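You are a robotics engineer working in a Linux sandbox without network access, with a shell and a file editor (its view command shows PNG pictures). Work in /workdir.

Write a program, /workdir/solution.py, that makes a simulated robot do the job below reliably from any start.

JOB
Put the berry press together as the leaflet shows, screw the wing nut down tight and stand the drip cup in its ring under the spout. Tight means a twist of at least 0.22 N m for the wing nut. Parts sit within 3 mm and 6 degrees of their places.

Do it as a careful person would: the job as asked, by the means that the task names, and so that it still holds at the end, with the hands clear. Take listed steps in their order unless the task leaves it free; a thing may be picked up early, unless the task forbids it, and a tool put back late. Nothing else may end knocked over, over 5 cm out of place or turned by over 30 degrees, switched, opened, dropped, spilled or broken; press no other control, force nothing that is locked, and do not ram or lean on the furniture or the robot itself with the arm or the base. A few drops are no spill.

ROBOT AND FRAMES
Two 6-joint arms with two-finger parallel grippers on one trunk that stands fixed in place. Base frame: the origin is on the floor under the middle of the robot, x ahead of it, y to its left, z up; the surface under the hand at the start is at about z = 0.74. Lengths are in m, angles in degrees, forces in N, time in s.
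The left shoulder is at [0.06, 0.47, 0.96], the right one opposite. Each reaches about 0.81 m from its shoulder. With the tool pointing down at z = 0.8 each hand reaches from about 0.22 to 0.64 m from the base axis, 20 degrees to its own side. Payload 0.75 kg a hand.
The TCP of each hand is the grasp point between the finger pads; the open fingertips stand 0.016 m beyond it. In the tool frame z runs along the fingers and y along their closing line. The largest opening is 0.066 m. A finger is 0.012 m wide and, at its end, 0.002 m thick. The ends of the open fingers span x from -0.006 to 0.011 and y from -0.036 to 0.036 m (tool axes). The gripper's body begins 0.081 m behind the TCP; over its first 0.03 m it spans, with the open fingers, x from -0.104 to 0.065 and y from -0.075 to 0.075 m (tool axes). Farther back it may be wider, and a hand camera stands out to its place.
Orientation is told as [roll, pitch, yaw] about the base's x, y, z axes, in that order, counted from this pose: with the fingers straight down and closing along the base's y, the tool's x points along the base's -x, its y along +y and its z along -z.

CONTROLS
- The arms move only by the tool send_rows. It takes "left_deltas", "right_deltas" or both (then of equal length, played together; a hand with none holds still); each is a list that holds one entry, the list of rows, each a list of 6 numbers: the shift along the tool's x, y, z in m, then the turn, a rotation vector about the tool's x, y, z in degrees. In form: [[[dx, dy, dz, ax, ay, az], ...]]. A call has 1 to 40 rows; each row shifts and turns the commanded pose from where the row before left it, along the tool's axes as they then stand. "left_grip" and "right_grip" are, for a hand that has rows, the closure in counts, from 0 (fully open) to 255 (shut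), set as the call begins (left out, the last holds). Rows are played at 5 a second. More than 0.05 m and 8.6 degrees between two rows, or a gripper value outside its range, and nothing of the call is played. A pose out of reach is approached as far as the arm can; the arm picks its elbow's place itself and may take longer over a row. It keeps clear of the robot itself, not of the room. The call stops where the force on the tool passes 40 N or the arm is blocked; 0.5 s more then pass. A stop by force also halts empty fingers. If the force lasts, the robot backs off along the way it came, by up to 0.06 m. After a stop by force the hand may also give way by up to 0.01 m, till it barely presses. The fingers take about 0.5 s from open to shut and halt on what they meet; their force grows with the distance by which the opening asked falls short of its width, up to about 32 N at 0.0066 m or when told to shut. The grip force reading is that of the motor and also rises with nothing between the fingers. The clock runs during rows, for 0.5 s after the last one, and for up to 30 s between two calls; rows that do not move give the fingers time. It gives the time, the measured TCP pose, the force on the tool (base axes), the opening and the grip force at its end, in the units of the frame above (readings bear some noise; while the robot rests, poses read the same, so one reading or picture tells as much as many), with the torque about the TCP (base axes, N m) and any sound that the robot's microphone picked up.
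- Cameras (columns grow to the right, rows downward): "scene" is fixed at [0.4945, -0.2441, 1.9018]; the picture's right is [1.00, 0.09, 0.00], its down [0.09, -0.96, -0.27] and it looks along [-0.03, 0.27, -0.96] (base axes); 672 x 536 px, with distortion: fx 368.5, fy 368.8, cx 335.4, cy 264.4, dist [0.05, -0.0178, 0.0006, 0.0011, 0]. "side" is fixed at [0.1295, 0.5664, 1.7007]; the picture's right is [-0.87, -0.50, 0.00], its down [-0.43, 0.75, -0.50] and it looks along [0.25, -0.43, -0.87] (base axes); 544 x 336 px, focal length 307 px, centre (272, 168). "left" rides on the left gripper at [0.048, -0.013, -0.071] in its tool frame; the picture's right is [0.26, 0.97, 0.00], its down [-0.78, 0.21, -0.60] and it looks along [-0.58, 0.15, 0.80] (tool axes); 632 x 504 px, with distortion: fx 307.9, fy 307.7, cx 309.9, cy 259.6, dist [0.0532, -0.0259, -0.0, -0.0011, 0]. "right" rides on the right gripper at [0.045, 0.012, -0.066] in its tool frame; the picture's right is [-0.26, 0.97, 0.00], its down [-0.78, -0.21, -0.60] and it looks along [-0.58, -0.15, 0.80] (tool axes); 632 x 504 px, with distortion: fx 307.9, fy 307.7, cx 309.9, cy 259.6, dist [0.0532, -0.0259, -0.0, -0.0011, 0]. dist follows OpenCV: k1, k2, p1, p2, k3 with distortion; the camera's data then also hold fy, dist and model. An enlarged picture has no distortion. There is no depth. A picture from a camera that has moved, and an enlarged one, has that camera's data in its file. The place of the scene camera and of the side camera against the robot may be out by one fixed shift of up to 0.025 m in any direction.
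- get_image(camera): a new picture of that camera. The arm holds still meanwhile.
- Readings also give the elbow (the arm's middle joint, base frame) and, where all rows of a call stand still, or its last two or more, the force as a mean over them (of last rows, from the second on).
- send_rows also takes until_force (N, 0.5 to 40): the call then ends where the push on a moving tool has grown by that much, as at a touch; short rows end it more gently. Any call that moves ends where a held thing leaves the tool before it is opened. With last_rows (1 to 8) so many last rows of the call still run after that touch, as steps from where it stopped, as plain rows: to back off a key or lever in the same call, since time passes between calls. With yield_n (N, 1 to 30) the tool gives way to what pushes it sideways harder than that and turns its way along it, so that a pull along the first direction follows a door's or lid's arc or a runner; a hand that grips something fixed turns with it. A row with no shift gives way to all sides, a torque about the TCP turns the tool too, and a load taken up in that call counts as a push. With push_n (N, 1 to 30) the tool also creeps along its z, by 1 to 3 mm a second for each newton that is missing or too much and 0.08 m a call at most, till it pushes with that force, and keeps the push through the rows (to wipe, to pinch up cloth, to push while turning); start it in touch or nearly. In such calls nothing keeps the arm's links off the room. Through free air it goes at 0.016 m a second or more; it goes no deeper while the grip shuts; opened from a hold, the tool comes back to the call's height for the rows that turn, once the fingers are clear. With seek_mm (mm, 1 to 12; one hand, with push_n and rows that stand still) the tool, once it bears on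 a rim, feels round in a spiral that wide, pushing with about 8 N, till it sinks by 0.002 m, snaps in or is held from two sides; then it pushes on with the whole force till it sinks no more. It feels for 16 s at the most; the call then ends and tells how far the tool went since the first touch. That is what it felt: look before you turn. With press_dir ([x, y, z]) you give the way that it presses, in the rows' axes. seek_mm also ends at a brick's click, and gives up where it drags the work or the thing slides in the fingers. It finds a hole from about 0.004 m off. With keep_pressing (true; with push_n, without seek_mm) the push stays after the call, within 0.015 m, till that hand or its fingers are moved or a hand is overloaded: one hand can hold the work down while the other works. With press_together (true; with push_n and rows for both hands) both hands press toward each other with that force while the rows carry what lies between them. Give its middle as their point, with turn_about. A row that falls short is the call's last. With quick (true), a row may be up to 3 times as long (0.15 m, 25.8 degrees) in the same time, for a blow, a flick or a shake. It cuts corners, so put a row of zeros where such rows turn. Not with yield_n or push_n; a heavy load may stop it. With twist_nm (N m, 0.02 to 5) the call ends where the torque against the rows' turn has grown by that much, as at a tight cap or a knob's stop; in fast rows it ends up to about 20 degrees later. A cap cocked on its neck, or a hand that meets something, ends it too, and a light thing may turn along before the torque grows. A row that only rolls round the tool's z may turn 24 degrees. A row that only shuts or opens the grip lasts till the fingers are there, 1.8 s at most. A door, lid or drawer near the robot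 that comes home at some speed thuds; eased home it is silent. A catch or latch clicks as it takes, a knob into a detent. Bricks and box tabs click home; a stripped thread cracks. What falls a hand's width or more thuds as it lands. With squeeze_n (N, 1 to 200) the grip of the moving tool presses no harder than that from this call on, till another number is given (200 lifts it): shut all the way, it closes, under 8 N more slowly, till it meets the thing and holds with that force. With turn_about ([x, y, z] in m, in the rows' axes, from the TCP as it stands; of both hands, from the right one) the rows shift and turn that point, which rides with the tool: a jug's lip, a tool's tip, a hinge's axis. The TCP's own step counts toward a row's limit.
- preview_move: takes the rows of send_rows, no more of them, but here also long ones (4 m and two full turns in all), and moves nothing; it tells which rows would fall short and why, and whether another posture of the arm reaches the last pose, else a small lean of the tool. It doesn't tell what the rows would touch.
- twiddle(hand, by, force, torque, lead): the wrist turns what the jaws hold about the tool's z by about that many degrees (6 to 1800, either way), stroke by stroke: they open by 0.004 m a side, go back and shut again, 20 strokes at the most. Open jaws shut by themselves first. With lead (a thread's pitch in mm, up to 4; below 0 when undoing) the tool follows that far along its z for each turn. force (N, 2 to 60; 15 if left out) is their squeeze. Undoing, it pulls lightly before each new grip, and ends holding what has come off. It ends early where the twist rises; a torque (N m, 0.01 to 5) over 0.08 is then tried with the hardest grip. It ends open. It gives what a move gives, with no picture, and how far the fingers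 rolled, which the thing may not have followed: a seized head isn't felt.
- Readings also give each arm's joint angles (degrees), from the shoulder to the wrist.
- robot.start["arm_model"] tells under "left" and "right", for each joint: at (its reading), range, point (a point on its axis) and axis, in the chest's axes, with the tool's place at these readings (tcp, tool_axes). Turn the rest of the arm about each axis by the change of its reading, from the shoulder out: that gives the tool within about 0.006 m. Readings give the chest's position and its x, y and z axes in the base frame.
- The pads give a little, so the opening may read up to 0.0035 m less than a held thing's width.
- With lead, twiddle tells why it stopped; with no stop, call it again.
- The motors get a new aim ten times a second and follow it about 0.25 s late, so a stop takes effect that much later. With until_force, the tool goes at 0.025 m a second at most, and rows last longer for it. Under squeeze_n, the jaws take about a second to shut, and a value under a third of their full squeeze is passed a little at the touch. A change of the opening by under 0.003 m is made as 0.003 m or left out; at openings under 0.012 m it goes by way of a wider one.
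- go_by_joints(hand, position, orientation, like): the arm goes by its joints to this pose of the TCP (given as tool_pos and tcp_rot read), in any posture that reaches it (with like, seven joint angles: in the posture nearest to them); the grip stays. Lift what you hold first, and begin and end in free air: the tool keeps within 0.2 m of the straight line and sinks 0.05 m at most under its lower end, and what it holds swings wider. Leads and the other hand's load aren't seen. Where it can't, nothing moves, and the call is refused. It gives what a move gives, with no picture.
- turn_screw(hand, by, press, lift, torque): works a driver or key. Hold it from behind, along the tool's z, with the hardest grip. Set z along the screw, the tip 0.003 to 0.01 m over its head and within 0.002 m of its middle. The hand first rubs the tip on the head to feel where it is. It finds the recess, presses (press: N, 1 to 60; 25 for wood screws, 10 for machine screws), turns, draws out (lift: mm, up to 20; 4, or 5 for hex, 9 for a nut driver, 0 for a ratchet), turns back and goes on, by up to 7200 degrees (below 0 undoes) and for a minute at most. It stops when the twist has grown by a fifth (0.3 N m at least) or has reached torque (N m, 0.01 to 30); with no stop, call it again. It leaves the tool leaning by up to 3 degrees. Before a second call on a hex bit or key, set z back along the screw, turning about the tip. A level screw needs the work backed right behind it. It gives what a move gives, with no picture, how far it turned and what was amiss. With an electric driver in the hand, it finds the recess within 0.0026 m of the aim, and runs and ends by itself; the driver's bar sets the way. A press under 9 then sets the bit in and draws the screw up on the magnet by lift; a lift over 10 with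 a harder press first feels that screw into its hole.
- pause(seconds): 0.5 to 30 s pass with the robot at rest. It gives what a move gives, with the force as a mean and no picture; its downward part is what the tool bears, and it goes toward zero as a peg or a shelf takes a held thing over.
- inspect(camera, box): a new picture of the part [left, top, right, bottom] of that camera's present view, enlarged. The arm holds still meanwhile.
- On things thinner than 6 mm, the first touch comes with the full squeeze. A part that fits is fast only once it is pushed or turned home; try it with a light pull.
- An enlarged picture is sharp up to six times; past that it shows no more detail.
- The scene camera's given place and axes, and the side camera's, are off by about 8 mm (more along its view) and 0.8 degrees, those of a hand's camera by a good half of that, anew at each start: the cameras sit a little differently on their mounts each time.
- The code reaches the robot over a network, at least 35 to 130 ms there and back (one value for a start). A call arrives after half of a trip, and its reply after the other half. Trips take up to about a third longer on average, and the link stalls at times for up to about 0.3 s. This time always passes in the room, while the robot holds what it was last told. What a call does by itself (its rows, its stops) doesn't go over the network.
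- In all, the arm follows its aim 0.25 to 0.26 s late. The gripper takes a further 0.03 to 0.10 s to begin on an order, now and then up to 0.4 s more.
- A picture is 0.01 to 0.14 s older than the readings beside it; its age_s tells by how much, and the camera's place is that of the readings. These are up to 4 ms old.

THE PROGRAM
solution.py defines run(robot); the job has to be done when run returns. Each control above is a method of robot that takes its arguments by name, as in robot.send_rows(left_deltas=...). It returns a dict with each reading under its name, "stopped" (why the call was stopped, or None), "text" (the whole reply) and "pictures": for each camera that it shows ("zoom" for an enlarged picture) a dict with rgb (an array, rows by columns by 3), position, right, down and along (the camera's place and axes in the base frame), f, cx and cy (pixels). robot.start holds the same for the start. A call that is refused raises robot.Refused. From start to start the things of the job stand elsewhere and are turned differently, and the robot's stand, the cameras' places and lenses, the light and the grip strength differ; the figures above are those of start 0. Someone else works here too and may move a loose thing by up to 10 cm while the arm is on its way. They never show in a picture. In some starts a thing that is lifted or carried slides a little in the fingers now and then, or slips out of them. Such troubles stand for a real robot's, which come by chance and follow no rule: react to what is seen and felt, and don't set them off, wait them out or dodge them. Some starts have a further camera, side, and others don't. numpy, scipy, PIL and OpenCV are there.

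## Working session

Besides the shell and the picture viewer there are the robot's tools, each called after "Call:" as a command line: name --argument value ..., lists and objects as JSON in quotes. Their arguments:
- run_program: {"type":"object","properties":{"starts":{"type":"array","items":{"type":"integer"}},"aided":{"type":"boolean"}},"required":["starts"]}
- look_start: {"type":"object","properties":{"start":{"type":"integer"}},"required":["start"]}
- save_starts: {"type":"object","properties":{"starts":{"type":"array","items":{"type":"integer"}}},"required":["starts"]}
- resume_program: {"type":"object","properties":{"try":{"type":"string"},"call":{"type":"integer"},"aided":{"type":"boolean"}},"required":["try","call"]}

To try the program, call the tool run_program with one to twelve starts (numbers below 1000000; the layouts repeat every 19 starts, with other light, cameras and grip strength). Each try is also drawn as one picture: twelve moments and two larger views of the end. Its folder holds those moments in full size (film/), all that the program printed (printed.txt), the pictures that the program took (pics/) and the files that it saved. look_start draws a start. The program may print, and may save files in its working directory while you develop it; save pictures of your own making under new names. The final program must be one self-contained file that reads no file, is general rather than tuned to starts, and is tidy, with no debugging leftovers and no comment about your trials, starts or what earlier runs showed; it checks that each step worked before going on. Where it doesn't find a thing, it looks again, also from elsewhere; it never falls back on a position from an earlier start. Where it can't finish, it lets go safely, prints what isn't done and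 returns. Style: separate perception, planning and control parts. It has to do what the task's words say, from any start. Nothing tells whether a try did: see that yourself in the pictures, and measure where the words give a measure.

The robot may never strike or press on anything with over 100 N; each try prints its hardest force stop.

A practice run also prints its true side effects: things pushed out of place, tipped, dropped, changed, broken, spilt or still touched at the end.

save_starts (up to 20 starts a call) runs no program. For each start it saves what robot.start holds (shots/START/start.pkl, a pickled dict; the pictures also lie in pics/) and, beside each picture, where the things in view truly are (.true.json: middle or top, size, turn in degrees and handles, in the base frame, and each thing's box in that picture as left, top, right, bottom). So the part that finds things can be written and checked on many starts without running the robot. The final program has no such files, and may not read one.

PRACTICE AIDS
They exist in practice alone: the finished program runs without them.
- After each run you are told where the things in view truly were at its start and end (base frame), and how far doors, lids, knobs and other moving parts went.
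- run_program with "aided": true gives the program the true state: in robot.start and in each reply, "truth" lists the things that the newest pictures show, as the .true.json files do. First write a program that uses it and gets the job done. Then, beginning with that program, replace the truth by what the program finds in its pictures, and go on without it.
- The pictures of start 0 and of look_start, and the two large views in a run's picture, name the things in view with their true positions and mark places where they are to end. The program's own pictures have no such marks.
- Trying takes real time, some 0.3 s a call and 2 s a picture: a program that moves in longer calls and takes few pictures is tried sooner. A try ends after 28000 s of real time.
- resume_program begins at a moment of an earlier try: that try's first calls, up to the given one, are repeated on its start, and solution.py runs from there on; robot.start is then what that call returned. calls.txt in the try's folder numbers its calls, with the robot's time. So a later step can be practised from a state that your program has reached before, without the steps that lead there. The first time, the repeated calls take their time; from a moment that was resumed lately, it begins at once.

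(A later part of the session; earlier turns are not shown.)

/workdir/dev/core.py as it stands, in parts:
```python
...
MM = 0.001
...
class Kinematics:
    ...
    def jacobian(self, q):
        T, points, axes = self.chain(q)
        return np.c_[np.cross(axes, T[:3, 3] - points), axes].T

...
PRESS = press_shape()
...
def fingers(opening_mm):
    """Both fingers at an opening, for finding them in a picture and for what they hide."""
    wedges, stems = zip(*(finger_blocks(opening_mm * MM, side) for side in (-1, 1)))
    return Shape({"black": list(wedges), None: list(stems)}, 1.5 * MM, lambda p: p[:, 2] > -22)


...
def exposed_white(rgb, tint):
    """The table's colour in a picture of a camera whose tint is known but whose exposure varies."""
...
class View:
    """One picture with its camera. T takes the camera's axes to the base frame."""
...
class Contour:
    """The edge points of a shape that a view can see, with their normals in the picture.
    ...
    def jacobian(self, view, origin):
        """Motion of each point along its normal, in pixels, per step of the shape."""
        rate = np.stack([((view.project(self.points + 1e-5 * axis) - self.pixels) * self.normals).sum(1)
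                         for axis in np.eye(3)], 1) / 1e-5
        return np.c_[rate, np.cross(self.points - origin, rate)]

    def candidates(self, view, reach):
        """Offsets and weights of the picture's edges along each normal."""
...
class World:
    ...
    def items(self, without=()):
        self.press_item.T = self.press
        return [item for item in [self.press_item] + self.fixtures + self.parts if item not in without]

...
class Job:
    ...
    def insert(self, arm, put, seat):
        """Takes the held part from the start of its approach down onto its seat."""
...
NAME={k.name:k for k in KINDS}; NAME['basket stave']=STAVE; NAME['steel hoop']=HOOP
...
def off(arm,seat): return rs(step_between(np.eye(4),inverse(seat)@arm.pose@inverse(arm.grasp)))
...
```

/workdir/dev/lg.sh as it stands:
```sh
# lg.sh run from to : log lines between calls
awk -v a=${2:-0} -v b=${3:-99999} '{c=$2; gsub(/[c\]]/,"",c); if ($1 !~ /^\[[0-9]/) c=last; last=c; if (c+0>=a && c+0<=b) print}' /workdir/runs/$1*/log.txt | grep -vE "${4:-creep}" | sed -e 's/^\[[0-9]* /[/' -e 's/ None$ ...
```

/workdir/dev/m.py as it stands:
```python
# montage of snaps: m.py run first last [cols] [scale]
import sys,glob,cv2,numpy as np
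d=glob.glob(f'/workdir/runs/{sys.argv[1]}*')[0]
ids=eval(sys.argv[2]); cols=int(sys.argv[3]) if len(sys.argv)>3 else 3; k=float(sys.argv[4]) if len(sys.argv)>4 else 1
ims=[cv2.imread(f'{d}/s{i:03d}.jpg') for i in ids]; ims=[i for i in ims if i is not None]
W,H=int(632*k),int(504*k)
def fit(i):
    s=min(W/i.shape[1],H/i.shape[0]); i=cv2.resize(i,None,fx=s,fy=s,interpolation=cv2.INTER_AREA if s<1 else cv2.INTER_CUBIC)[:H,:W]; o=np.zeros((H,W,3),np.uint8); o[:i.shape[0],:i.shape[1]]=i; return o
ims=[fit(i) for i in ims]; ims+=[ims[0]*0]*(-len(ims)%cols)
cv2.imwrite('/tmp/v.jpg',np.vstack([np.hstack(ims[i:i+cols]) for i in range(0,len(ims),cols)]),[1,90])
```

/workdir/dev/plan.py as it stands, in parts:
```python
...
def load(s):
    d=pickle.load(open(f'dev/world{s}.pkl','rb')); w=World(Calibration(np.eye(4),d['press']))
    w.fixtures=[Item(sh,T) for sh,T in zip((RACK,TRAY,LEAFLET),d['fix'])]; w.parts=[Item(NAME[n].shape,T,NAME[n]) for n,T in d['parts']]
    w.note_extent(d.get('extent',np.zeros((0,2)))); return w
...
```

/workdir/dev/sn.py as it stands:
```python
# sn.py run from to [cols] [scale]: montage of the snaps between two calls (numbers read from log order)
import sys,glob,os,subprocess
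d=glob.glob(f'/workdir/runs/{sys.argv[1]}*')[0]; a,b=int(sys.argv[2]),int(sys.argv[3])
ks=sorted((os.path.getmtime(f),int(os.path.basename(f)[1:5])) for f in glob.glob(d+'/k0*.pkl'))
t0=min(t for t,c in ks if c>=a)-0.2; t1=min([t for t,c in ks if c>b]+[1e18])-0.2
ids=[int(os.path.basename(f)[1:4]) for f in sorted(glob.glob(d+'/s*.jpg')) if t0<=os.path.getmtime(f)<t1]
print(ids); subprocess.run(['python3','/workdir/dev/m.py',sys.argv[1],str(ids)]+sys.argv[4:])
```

View /tmp/v.jpg

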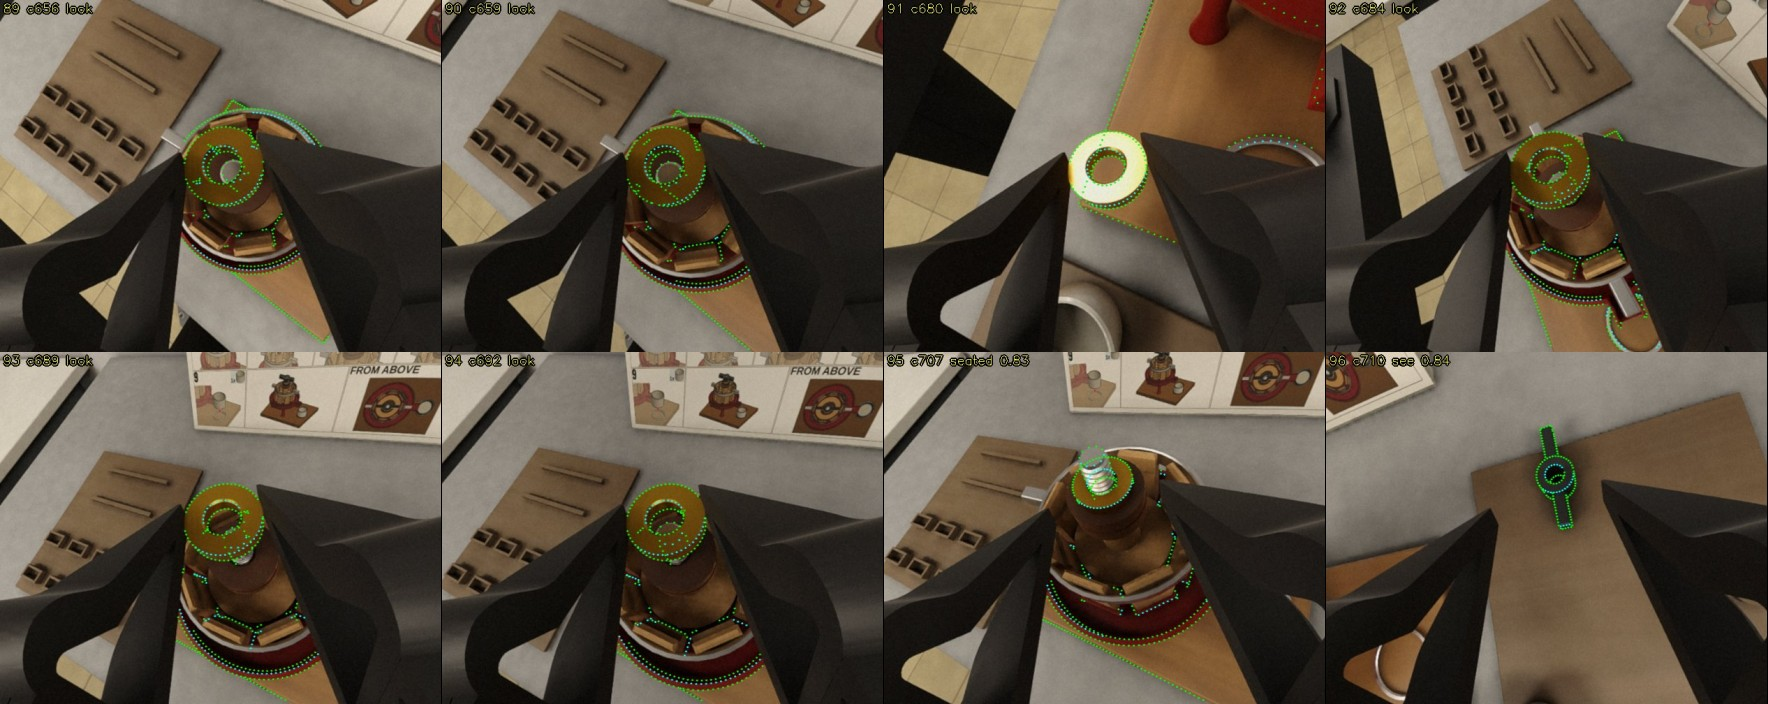

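```bash
cd /workdir; export OMP_NUM_THREADS=1; bash dev/lg.sh 029_start33 425 470 | head -30; grep -h "nut 0\." runs/029_start33/log.txt runs/029_start23/log.txt runs/029_start35/log.txt | cut -c1-150;  python3 dev/sn.py 029_start33 425 452 3 0.8
```

```text
[c427] held 0 0.66 0.68 [-0.1, -0.2, 0.1]mm [-0.1, -0.1, 0.2]deg [0.55, 0.17, 0.26]
[c427] press 0.52 0.3 [0.2, 0.4, 1.4]mm [-0.2, 0.4, 0.2]deg [0.21, 0.35, 0.26]
[c430] try 0 [-0.9, -1.5, 15.7]mm [-0.5, 0.3, 0.2]deg
[c431]    lower [16.0, -0.3] 1.0
[c432]    lower [13.0, 1.6] 1.6
[c433]    lower [10.0, 2.9] 3.0
[c434]    lower [7.0, 3.0] 2.0
[c434] in 0 [1.3, 0.5, 10.0]mm [0.0, -0.2, 0.2]deg
[c435]    lower [4.0, 1.6] 0.5
[c436]    lower [0.5, 1.1] -1.2
[c437]    lower [-3.0, 2.7] 0.3
[c437] down [1.4, 1.1, -0.3]mm [0.0, -0.3, 0.1]deg
[c441] press 0.65 0.32 [0.2, 0.2, 1.2]mm [-0.1, 0.4, 0.1]deg [0.17, 0.28, 0.24]
[c441] seated 0.76 0.76 0.3 [2.6, -2.0, 0.8]mm [0.0, 1.5, 0.5]deg
[c445] press 0.57 0.32 [-2.2, 0.8, 0.2]mm [0.1, 0.7, -0.1]deg [0.23, 0.37, 0.34]
[c445] seated 0.81 0.82 0.55 [2.8, -1.9, 0.5]mm [0.9, 0.8, 0.6]deg
[c449] press 0.68 0.29 [0.8, 2.5, -0.0]mm [0.2, 0.1, 0.4]deg [0.19, 0.2, 0.3]
[c449] seated 0.75 0.78 0.59 [2.8, -1.9, 1.0]mm [0.4, 1.1, 1.1]deg
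[c449] DOUBT hoop
[c461] follow 0.7 [-0.2, -0.0, 0.0]mm [-0.0, -0.0, 0.0]deg
[c461] survey [] 15
[c461] ##### press plate
[c461] ===== at[34,-40]:r 0.6 w34z50 t45 o56 > press:r 1.2 w34z50 t45 o49
[c464] see press plate 0.73 0.94 [-1.2, -0.9, -1.5]mm [-0.1, 0.4, -0.1]deg
[c464] chain at[34,-41]:r 0.6 w34z50 t46 o56 > press:r 1.2 w34z50 t45 o49
[c467] see press plate 0.85 0.89 [0.6, 0.5, 0.7]mm [0.1, -0.1, 0.0]deg
[c470] at part [-0.1, 0.2, -0.3]
[1051 c710] see wing nut 0.84 0.91 [0.8, 0.1, 1.7]mm [-1.0, -0.8, -0.1]deg
[1053 c713] see wing nut 0.8 0.9 [-1.5, 0.4, 1.1]mm [-0.0, 0.4, 0.0]deg
[1246 c841] nut 0.67 0.92 [-0.3, 0.2, 197.5]mm [-0.6, 0.7, 149.6]deg 59.3 [0.11, 0.09, 0.2] None
[1255 c846] nut 0.86 0.49 [0.1, 0.6, 196.2]mm [0.7, -0.0, 50.5]deg -39.8 [0.17, 0.08, 0.1] None
[1266 c848] nut 0.82 0.48 [-0.0, 0.4, 194.6]mm [0.4, 0.0, 52.8]deg -37.5 [0.19, 0.08, 0.1] None
[1276 c850] nut 0.81 0.48 [0.0, 0.4, 192.8]mm [0.6, -0.1, 52.9]deg -37.4 [0.19, 0.08, 0.1] None
[1287 c852] nut 0.79 0.48 [-0.0, 0.1, 191.1]mm [0.2, 0.2, 52.8]deg -37.6 [0.18, 0.08, 0.1] None
[1297 c854] nut 0.81 0.48 [0.1, -0.2, 189.2]mm [0.1, 0.2, 52.6]deg -37.8 [0.18, 0.08, 0.1] None
[1305 c856] nut 0.76 0.11 [0.0, -0.8, 187.5]mm [0.1, 0.3, 48.3]deg -42.1 [0.59, 0.7, 1.28] None
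[1325 c878] nut 0.77 0.63 [0.1, 0.2, 187.6]mm [-0.6, -0.4, 48.3]deg -42.0 [0.12, 0.14, 0.26] None
[1404 c923] nut 0.78 0.56 [0.5, 0.7, 185.5]mm [-1.0, -1.0, 127.7]deg 37.4 [0.24, 0.14, 0.38] None
[918 c673] see wing nut 0.81 0.9 [-2.7, 5.1, 1.8]mm [0.9, 1.4, -0.1]deg
[920 c676] see wing nut 0.83 0.9 [1.3, -0.4, 0.6]mm [-1.5, -2.0, 0.6]deg
[991 c724] nut 0.67 0.84 [-0.2, 0.1, 198.0]mm [0.0, 1.0, 149.4]deg 59.5 [0.12, 0.1, 0.19] None
[1002 c729] nut 0.81 0.42 [-0.3, 0.5, 196.7]mm [0.5, -0.3, 52.4]deg -37.5 [0.16, 0.1, 0.09] None
[1013 c731] nut 0.79 0.43 [-0.2, 0.5, 194.8]mm [0.5, -0.2, 51.2]deg -38.7 [0.18, 0.09, 0.09] None
[1024 c733] nut 0.8 0.4 [-0.2, 0.5, 193.1]mm [0.9, -0.0, 53.0]deg -37.0 [0.18, 0.12, 0.1] None
[1034 c735] nut 0.84 0.41 [-0.2, 0.9, 190.7]mm [1.7, -0.6, 53.2]deg -36.8 [0.16, 0.1, 0.09] None
[1046 c737] nut 0.8 0.39 [-0.0, 0.5, 189.2]mm [0.8, -0.2, 53.2]deg -36.8 [0.18, 0.09, 0.09] None
[1054 c739] nut 0.9 0.12 [1.1, -1.2, 188.4]mm [-1.0, -1.0, 43.7]deg -46.3 [0.52, 0.54, 1.07] None
[1060 c741] nut 0.54 0.08 [-1.6, -0.7, 189.4]mm [-0.1, -0.7, 9.6]deg -80.4 [0.62, 0.5, 0.92] None
[1085 c771] nut 0.73 0.73 [-0.3, -0.0, 187.2]mm [-0.2, 0.1, -2.5]deg -92.5 [0.16, 0.15, 0.25] None
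[1163 c815] nut 0.7 0.44 [-1.1, 0.3, 186.2]mm [2.3, 3.0, 88.3]deg -1.6 [0.22, 0.16, 0.34] None
[809 c634] see wing nut 0.86 0.89 [1.1, 0.5, 0.8]mm [-0.3, -0.4, 0.4]deg
[811 c637] see wing nut 0.72 0.88 [-0.8, 0.2, 1.3]mm [0.5, 0.1, -0.0]deg
[852 c670] nut 0.9 0.61 [0.2, 0.1, 198.1]mm [-0.4, -0.7, 60.8]deg -28.7 [0.1, 0.13, 0.28] None
[863 c675] nut 0.76 0.51 [-0.0, 0.0, 195.9]mm [1.0, 0.3, 123.6]deg 34.1 [0.08, 0.17, 0.24] None
[873 c677] nut 0.73 0.49 [0.1, -0.1, 193.9]mm [1.0, 0.3, 124.7]deg 35.3 [0.08, 0.16, 0.24] None
[883 c679] nut 0.74 0.52 [-0.1, -0.2, 192.0]mm [0.8, 0.3, 125.6]deg 36.2 [0.08, 0.15, 0.23] None
[894 c681] nut 0.75 0.52 [0.1, -0.1, 190.2]mm [1.0, 0.3, 124.0]deg 34.5 [0.08, 0.17, 0.24] None
[904 c683] nut 0.74 0.5 [-0.1, -0.3, 188.0]mm [0.9, 0.3, 124.6]deg 35.2 [0.08, 0.17, 0.23] None
[1008 c740] nut 0.76 0.63 [0.3, -0.2, 186.1]mm [-1.5, -0.6, 41.9]deg -47.6 [0.18, 0.16, 0.3] None
[60, 61, 62, 63, 64]
```

View /tmp/v.jpg

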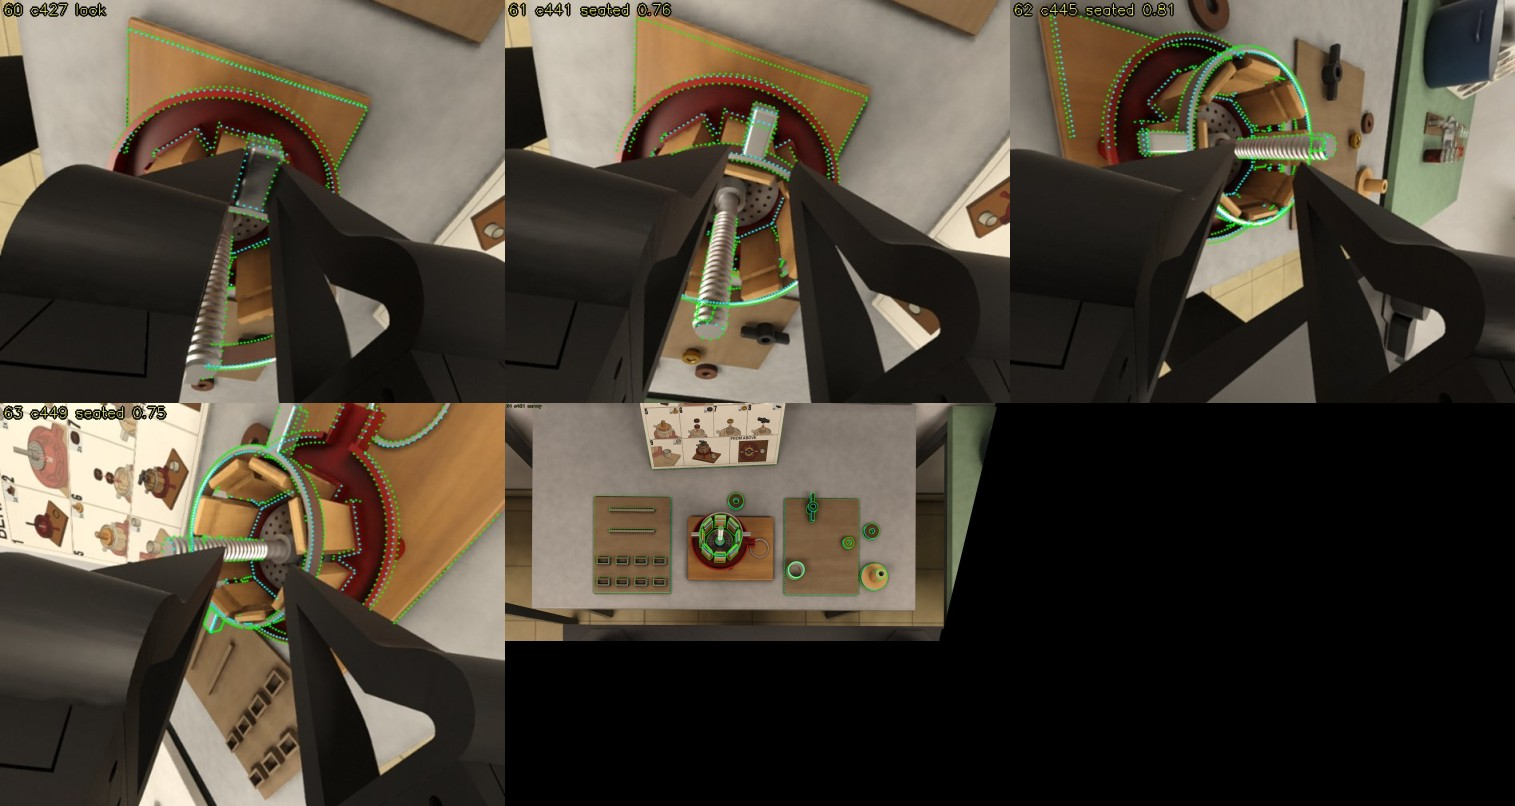

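```bash
cd /workdir; export OMP_NUM_THREADS=1; python3 - <<'E'
import cv2,numpy as np
ims=[cv2.imread(f'runs/029_start{s}/s{i:03d}.jpg') for s in (33,23,37) for i in (2,3,5)]
cv2.imwrite('/tmp/v.jpg',np.vstack([np.hstack(ims[i:i+3]) for i in (0,3,6)]),[1,90])
E
for s in 029_start33 029_start23 029_start37 029_start35 027_start28; do awk '/##### hoop/{f=1} /##### press plate/{f=0} f&&/down|seated|press 0/' runs/$s/log.txt | cut -c1-120; echo; done
```

```text
[620 c424] press 0.66 0.32 [-0.4, 0.1, 1.4]mm [-0.1, 0.5, 0.1]deg [0.18, 0.25, 0.34]
[624 c427] press 0.52 0.3 [0.2, 0.4, 1.4]mm [-0.2, 0.4, 0.2]deg [0.21, 0.35, 0.26]
[638 c437] down [1.4, 1.1, -0.3]mm [0.0, -0.3, 0.1]deg
[642 c441] press 0.65 0.32 [0.2, 0.2, 1.2]mm [-0.1, 0.4, 0.1]deg [0.17, 0.28, 0.24]
[642 c441] seated 0.76 0.76 0.3 [2.6, -2.0, 0.8]mm [0.0, 1.5, 0.5]deg
[649 c445] press 0.57 0.32 [-2.2, 0.8, 0.2]mm [0.1, 0.7, -0.1]deg [0.23, 0.37, 0.34]
[649 c445] seated 0.81 0.82 0.55 [2.8, -1.9, 0.5]mm [0.9, 0.8, 0.6]deg
[657 c449] press 0.68 0.29 [0.8, 2.5, -0.0]mm [0.2, 0.1, 0.4]deg [0.19, 0.2, 0.3]
[658 c449] seated 0.75 0.78 0.59 [2.8, -1.9, 1.0]mm [0.4, 1.1, 1.1]deg

[611 c456] press 0.74 0.22 [-0.5, -1.3, 1.0]mm [-0.1, 0.2, 0.3]deg [0.22, 0.44, 0.39]
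[612 c457] press 0.77 0.22 [-0.4, -1.3, 1.2]mm [-0.1, 0.1, 0.3]deg [0.22, 0.48, 0.4]
[615 c460] press 0.77 0.17 [-0.3, -1.0, 1.4]mm [-0.1, 0.0, 0.3]deg [0.24, 0.45, 0.36]
[619 c463] press 0.67 0.16 [-0.1, -1.1, 1.6]mm [-0.1, 0.1, 0.4]deg [0.21, 0.46, 0.32]
[634 c473] down [-0.8, -0.9, 1.4]mm [0.1, 0.3, 0.0]deg
[637 c477] press 0.66 0.2 [-0.2, -1.6, 1.5]mm [-0.2, 0.1, 0.3]deg [0.24, 0.53, 0.43]
[638 c477] seated 0.78 0.75 0.27 [0.3, -0.3, -0.2]mm [1.2, 0.4, -1.9]deg

[604 c445] press 0.73 0.19 [-0.7, -0.1, 0.0]mm [0.1, -0.1, -0.0]deg [0.23, 0.46, 0.31]
[608 c448] press 0.71 0.15 [-0.6, -0.0, -0.5]mm [-0.0, -0.0, -0.1]deg [0.17, 0.43, 0.28]
[620 c458] down [-1.3, -1.9, 2.0]mm [-0.1, 0.5, 0.1]deg
[624 c462] press 0.69 0.2 [-0.4, -0.4, -0.3]mm [-0.0, -0.0, -0.0]deg [0.2, 0.53, 0.41]
[624 c462] seated 0.67 0.71 0.29 [0.6, -0.6, 0.1]mm [0.8, 0.6, 0.1]deg

[530 c405] press 0.64 0.38 [-0.3, 1.5, 0.2]mm [0.4, -0.2, 0.1]deg [0.2, 0.25, 0.33]
[534 c408] press 0.6 0.34 [-0.3, 1.3, 0.2]mm [0.2, -0.3, 0.1]deg [0.19, 0.27, 0.25]
[547 c418] down [0.4, 2.3, -0.2]mm [0.2, -0.3, 0.1]deg
[552 c422] press 0.61 0.39 [-0.5, 1.4, 0.3]mm [0.3, -0.2, 0.0]deg [0.18, 0.28, 0.25]
[552 c422] seated 0.67 0.71 0.28 [1.5, -0.0, -0.2]mm [-0.8, 0.0, -0.4]deg
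```

View /tmp/v.jpg

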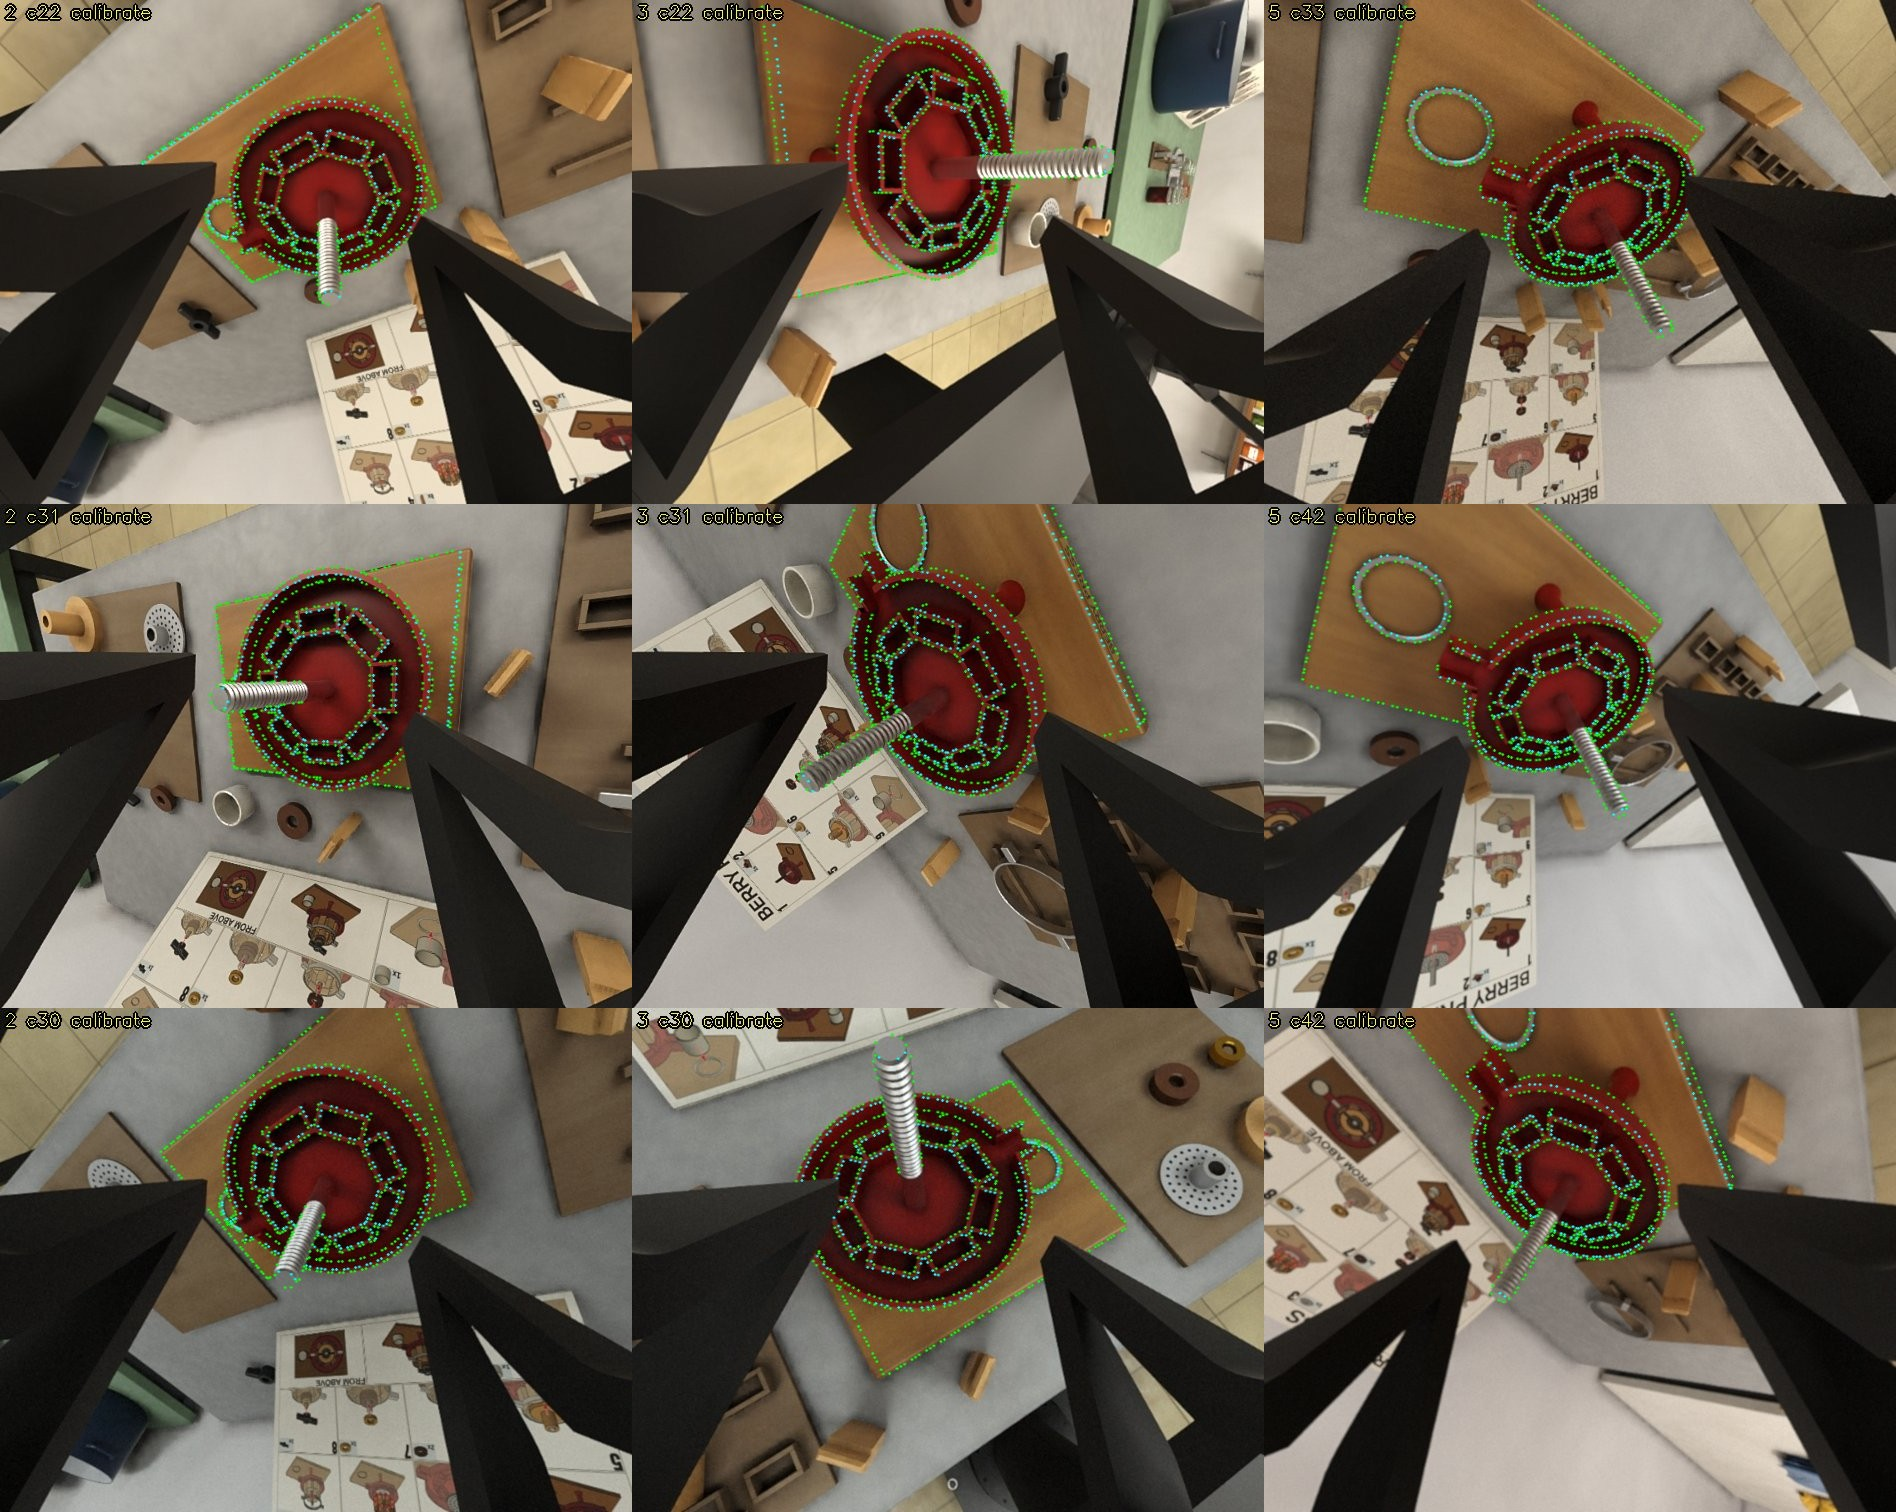

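```bash
cd /workdir; export OMP_NUM_THREADS=1; cat src/10_geometry.py | sed -n '/^class Shape/,$p' | head -80; cat > /tmp/t1.py <<'E'
import sys,glob; sys.path.insert(0,'dev')
from det import *
import core
fs=[f for r in ('029_start33','029_start23','029_start37','029_start35') for f in sorted(glob.glob(f'runs/{r}/k*_look.pkl'))[:24:2]]
acc={}
for f in fs:
    d=pickle.load(open(f,'rb')); pic=dict(d['pic'],rgb=d['raw']); v=View(pic,exposed_white(d['raw'],d['tint']),d['T'])
    others=[(fingers(round(d['opening']/MM)),d['pose']),(NAME[d['kind']].shape,d['P'])]
    c=Contour(v,PRESS,d['press'],others,3000); off,w=c.candidates(v,16)
    L=c.local/MM; T=d['press']
    J=c.jacobian(v,T[:3,3])[:,:3]@T[:3,:3]*MM
    rr=np.hypot(L[:,0]-132.8,L[:,1])
    groups={'-x top':(L[:,0]<-95)&(L[:,2]>17)&(L[:,2]<18.5),'-x bot':(L[:,0]<-95)&(L[:,2]<1),'+x top':(L[:,0]>178)&(L[:,2]>17),'+x bot':(L[:,0]>178)&(L[:,2]<1),
      '+y top':(L[:,1]>103)&(L[:,2]>17),'+y bot':(L[:,1]>103)&(L[:,2]<1),'-y top':(L[:,1]<-103)&(L[:,2]>17),'-y bot':(L[:,1]<-103)&(L[:,2]<1)}
    for n,g in groups.items():
        ax=0 if 'x' in n else 1
        g=g&(np.abs(J[:,ax])>.4)
        if g.sum()>5: acc.setdefault(n,[]).append(np.c_[(off[g]/J[g,ax][:,None]).ravel(),w[g].ravel()/g.sum()])
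for n,a in acc.items():
    k=len(a); a=np.vstack(a); h,e=np.histogram(a[:,0],np.arange(-12.5,13,1),weights=a[:,1]); print(n,k,' '.join(f'{x/k*100:2.0f}' for x in h))
print('          ',' '.join(f'{x:2d}' for x in np.abs(np.arange(-12,13))))
E
python3 /tmp/t1.py
```

```text
class Shape:
    """A rigid body made of coloured blocks and tubes, with sample points along its edges.

    groups maps a colour class to its solids; those under None only hide things.
    keep, a function of points in mm, picks the edge points that are worth fitting.
    """

    def __init__(self, groups, spacing=3 * MM, keep=None):
        self.groups, self.spacing, self.keep = groups, spacing, keep
        self.colours = [name for name in groups if name]
        self.solids = [solid for group in groups.values() for solid in group]
        self.corners = np.vstack([solid.corners for solid in self.solids])
        self.middle = (self.corners.min(0) + self.corners.max(0)) / 2
        self.radius = np.linalg.norm(self.corners - self.middle, axis=1).max()
        self.fixed_edges = self._exposed(lambda solid: solid.edges(spacing))

    def _exposed(self, sample):
        """Sampled edge points that no other solid covers, each with its colour's index."""
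        found = [(sample(solid), k) for k, name in enumerate(self.colours) for solid in self.groups[name]]
        rows = np.vstack([np.zeros((0, 13))] + [np.c_[part, np.full(len(part), k)] for part, k in found])
        if self.keep is not None:
            rows = rows[self.keep(rows[:, :3] / MM)]
        if not len(rows):
            return rows
        faces = rows[:, 6:9], rows[:, 9:12]
        probes = [rows[:, :3] + 0.4 * MM * a - 0.1 * MM * unit(b - a * (a * b).sum(1)[:, None])
                  for a, b in (faces, faces[::-1])]
        return rows[self.distance(np.array(probes)).min(0) > 0]

    def distance(self, points):
        return np.min([solid.distance(points) for solid in self.solids], axis=0)

    def edges(self, eye):
        return np.vstack([self.fixed_edges, self._exposed(lambda solid: solid.outline(eye, self.spacing))])

    def blocks_view(self, points, eye):
        hidden = np.zeros(len(points), bool)
        ray = eye - points
        length = (ray ** 2).sum(1)
        for solid in (self.solids if passes_near(points, ray, length, self).any() else ()):
            near = ~hidden & passes_near(points, ray, length, solid)
            if near.any():
                hidden[near] = solid.blocks_view(points[near], eye)
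        return hidden


def passes_near(points, ray, length, body):
    """Which segments cross the sphere round a solid or shape."""
    offset = body.middle - points
    t = np.clip((offset * ray).sum(1) / length, 0, 1)
    return ((offset - ray * t[:, None]) ** 2).sum(1) < body.radius ** 2Traceback (most recent call last):
  File "/tmp/t1.py", line 9, in <module>
    c=Contour(v,PRESS,d['press'],others,3000); off,w=c.candidates(v,16)
                                                     ~~~~~~~~~~~~^^^^^^
  File "/workdir/dev/core.py", line 753, in candidates
    rgb = sum(view.sample(view.rgb, line + side * across) for side in (-1, 0, 1)) / 3
          ~~~^^^^^^^^^^^^^^^^^^^^^^^^^^^^^^^^^^^^^^^^^^^^^^^^^^^^^^^^^^^^^^^^^^^^
  File "/workdir/dev/core.py", line 753, in <genexpr>
    rgb = sum(view.sample(view.rgb, line + side * across) for side in (-1, 0, 1)) / 3
              ~~~~~~~~~~~^^^^^^^^^^^^^^^^^^^^^^^^^^^^^^^^
  File "/workdir/dev/core.py", line 643, in sample
    return cv2.remap(image, np.float32(pixels), None, cv2.INTER_LINEAR, borderMode=cv2.BORDER_REPLICATE)
           ~~~~~~~~~^^^^^^^^^^^^^^^^^^^^^^^^^^^^^^^^^^^^^^^^^^^^^^^^^^^^^^^^^^^^^^^^^^^^^^^^^^^^^^^^^^^^
cv2.error: OpenCV(4.12.0) /io/opencv/modules/imgproc/src/imgwarp.cpp:1703: error: (-215:Assertion failed) !_map1.empty() in function 'remap'
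```

```bash
cd /workdir; export OMP_NUM_THREADS=1; sed -i 's/c=Contour(v,PRESS,d\[.press.\],others,3000); off/c=Contour(v,PRESS,d["press"],others,3000)\n    if len(c)<300: continue\n    off/; s/\[:24:2\]/[:24]/' /tmp/t1.py; python3 /tmp/t1.py
```

```text
+x top 44  1  1  1  1  1  1  1  1  0  0  3  4 63  1  1  1  1  1  1  1  0  0  0  1  0
+y top 46  1  1  1  2  2  2  2  2  2  2  1  2 68  1  1  3  2  3  3  2  1  1  1  0  0
-y top 34  0  0  0  0  0  0  1  1  0  0  0  8 50  2 11  2  3  1  2  1  1  1  1  1  1
-x top 21  0  0  0  4 44 18  2  3  2  1  2  1  2  2  2  2  2  2  3  2  3  1  1  1  0
-x bot 4  2  1  0  1 89  0 21  0 18  4  2  3  2  3  3  3  3  3  3  2  3  2  3  1  1
           12 11 10  9  8  7  6  5  4  3  2  1  0  1  2  3  4  5  6  7  8  9 10 11 12
```

```bash
cd /workdir; export OMP_NUM_THREADS=1; bash dev/lg.sh 029_start23 595 640; python3 dev/sn.py 029_start23 595 630 3 0.8; cat runs/029_start*/log.txt | grep -E "\] press " | awk '{print $4}' | sort -n | awk '{a[NR]=$1} END{print a[1],a[2],a[3],a[5],a[10],a[20],a[int(NR/2)],NR}';  cat runs/029_start*/log.txt | grep -E "\] held " | awk '{print $5}' | sort -n | awk '{a[NR]=$1} END{print a[1],a[2],a[3],a[5],a[10],a[20],a[int(NR/2)],NR}'
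```

```text
[c595] see spacer block 0.71 0.97 [-0.3, 0.3, 0.8]mm [0.1, 0.4, -0.0]deg
[c598] at part [1.2, 1.0, 0.2]
[c600] closed [47.3, 50.0]
[c605] held 0 0.45 0.47 [0.3, 0.2, -0.9]mm [0.1, 0.0, -0.0]deg [0.17, 0.08, 0.15]
[c605] press 0.68 0.04 [3.4, 1.0, -2.7]mm [0.2, -1.1, -0.5]deg [0.54, 0.24, 0.52]
[c606] held 0 0.48 0.5 [0.3, 0.2, -0.9]mm [0.0, -0.0, 0.0]deg [0.16, 0.08, 0.14]
[c606] press 0.68 0.04 [3.2, 1.0, -2.6]mm [0.2, -1.1, -0.4]deg [0.55, 0.24, 0.52]
[c606] slip [-0.2, -1.7, -1.3]mm [0.1, -0.1, -0.2]deg
[c609] held 0 0.43 0.45 [0.0, 0.0, 0.0]mm [-0.0, 0.0, 0.0]deg [0.18, 0.09, 0.16]
[c609] press 0.78 0.03 [0.5, 1.2, 1.1]mm [0.3, -0.0, 0.1]deg [0.89, 0.36, 0.71]
[c610] held 0 0.44 0.45 [0.0, 0.0, 0.0]mm [-0.0, 0.1, 0.0]deg [0.18, 0.09, 0.15]
[c610] press 0.76 0.03 [0.4, 1.2, 1.2]mm [0.3, -0.0, 0.1]deg [0.89, 0.35, 0.7]
[c611] TROUBLE upper spacer block the spacer block and its place cannot be made out
[c614] held 0 0.45 0.47 [0.0, -0.0, -0.0]mm [0.0, 0.1, -0.0]deg [0.17, 0.09, 0.15]
[c614] press 0.85 0.04 [-0.3, 1.0, 1.5]mm [0.2, 0.1, 0.3]deg [0.46, 0.2, 0.46]
[c614] slip [-0.0, -0.0, 0.0]mm [-0.1, -0.0, 0.0]deg
[c617] held 0 0.44 0.47 [-0.0, -0.0, 0.1]mm [-0.0, -0.0, 0.0]deg [0.18, 0.09, 0.16]
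[c617] press 0.74 0.03 [0.0, 1.1, 1.4]mm [0.3, 0.0, 0.3]deg [0.86, 0.3, 0.71]
[c618] held 0 0.46 0.49 [-0.0, 0.0, -0.0]mm [-0.0, -0.0, 0.0]deg [0.16, 0.09, 0.15]
[c618] press 0.78 0.03 [0.1, 1.1, 1.3]mm [0.3, 0.1, 0.3]deg [0.86, 0.32, 0.7]
[c621] try 0 [0.2, 0.6, 38.3]mm [0.2, 0.3, 0.3]deg
[c622]    lower [36.4, 1.6] -0.9
[c623]    lower [32.4, 2.8] 1.1
[c624]    lower [28.4, 1.2] -0.1
[c624] in 0 [0.6, 0.3, 29.6]mm [0.1, -0.0, 0.1]deg
[c625]    lower [20.3, 3.0] 0.2
[c626]    lower [12.1, 3.0] 1.1
[c627]    lower [4.0, 3.2] 1.1
[c628]    lower [0.5, 2.9] -0.7
[c629]    lower [-3.0, 2.7] 0.9
[c629] down [0.1, -0.5, -0.3]mm [-0.3, -0.2, -0.1]deg
[c633] press 0.85 0.05 [0.7, 1.0, 0.2]mm [0.2, 0.2, 0.3]deg [0.52, 0.1, 0.2]
[c633] seated 0.75 0.78 0.76 [-0.9, -0.3, 0.6]mm [0.1, -0.1, -0.0]deg
[c633] ##### thrust washer
[c633] ===== at[45,-36]:r 0.6 w36z10 t43 o58 > thrus:r 0.9 w36z10 t45 o51
[c636]   miss right [-0.6, 17.0, -11.0] [-3.4, -1.8, 1.4, 2.4, -0.3, -1.6] [3.5, 0.6, -1.6, -3.5, 0.5, 2.3] [-9.0, 26.0, 89.0, 30.0, 84.0, 49.0]
[c638] see thrust washer 0.83 0.99 [-2.5, 5.5, 0.6]mm [3.8, -3.5, 0.0]deg
[c638] chain at[44,-35]:r 0.7 w36z10 t45 o58 > thrus:r 0.9 w36z10 t45 o51
[84, 85, 86, 87, 88, 89, 90, 91, 92]
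0.51 0.52 0.52 0.56 0.6 0.63 0.78 258
0.32 0.43 0.44 0.45 0.48 0.65 0.76 157
```

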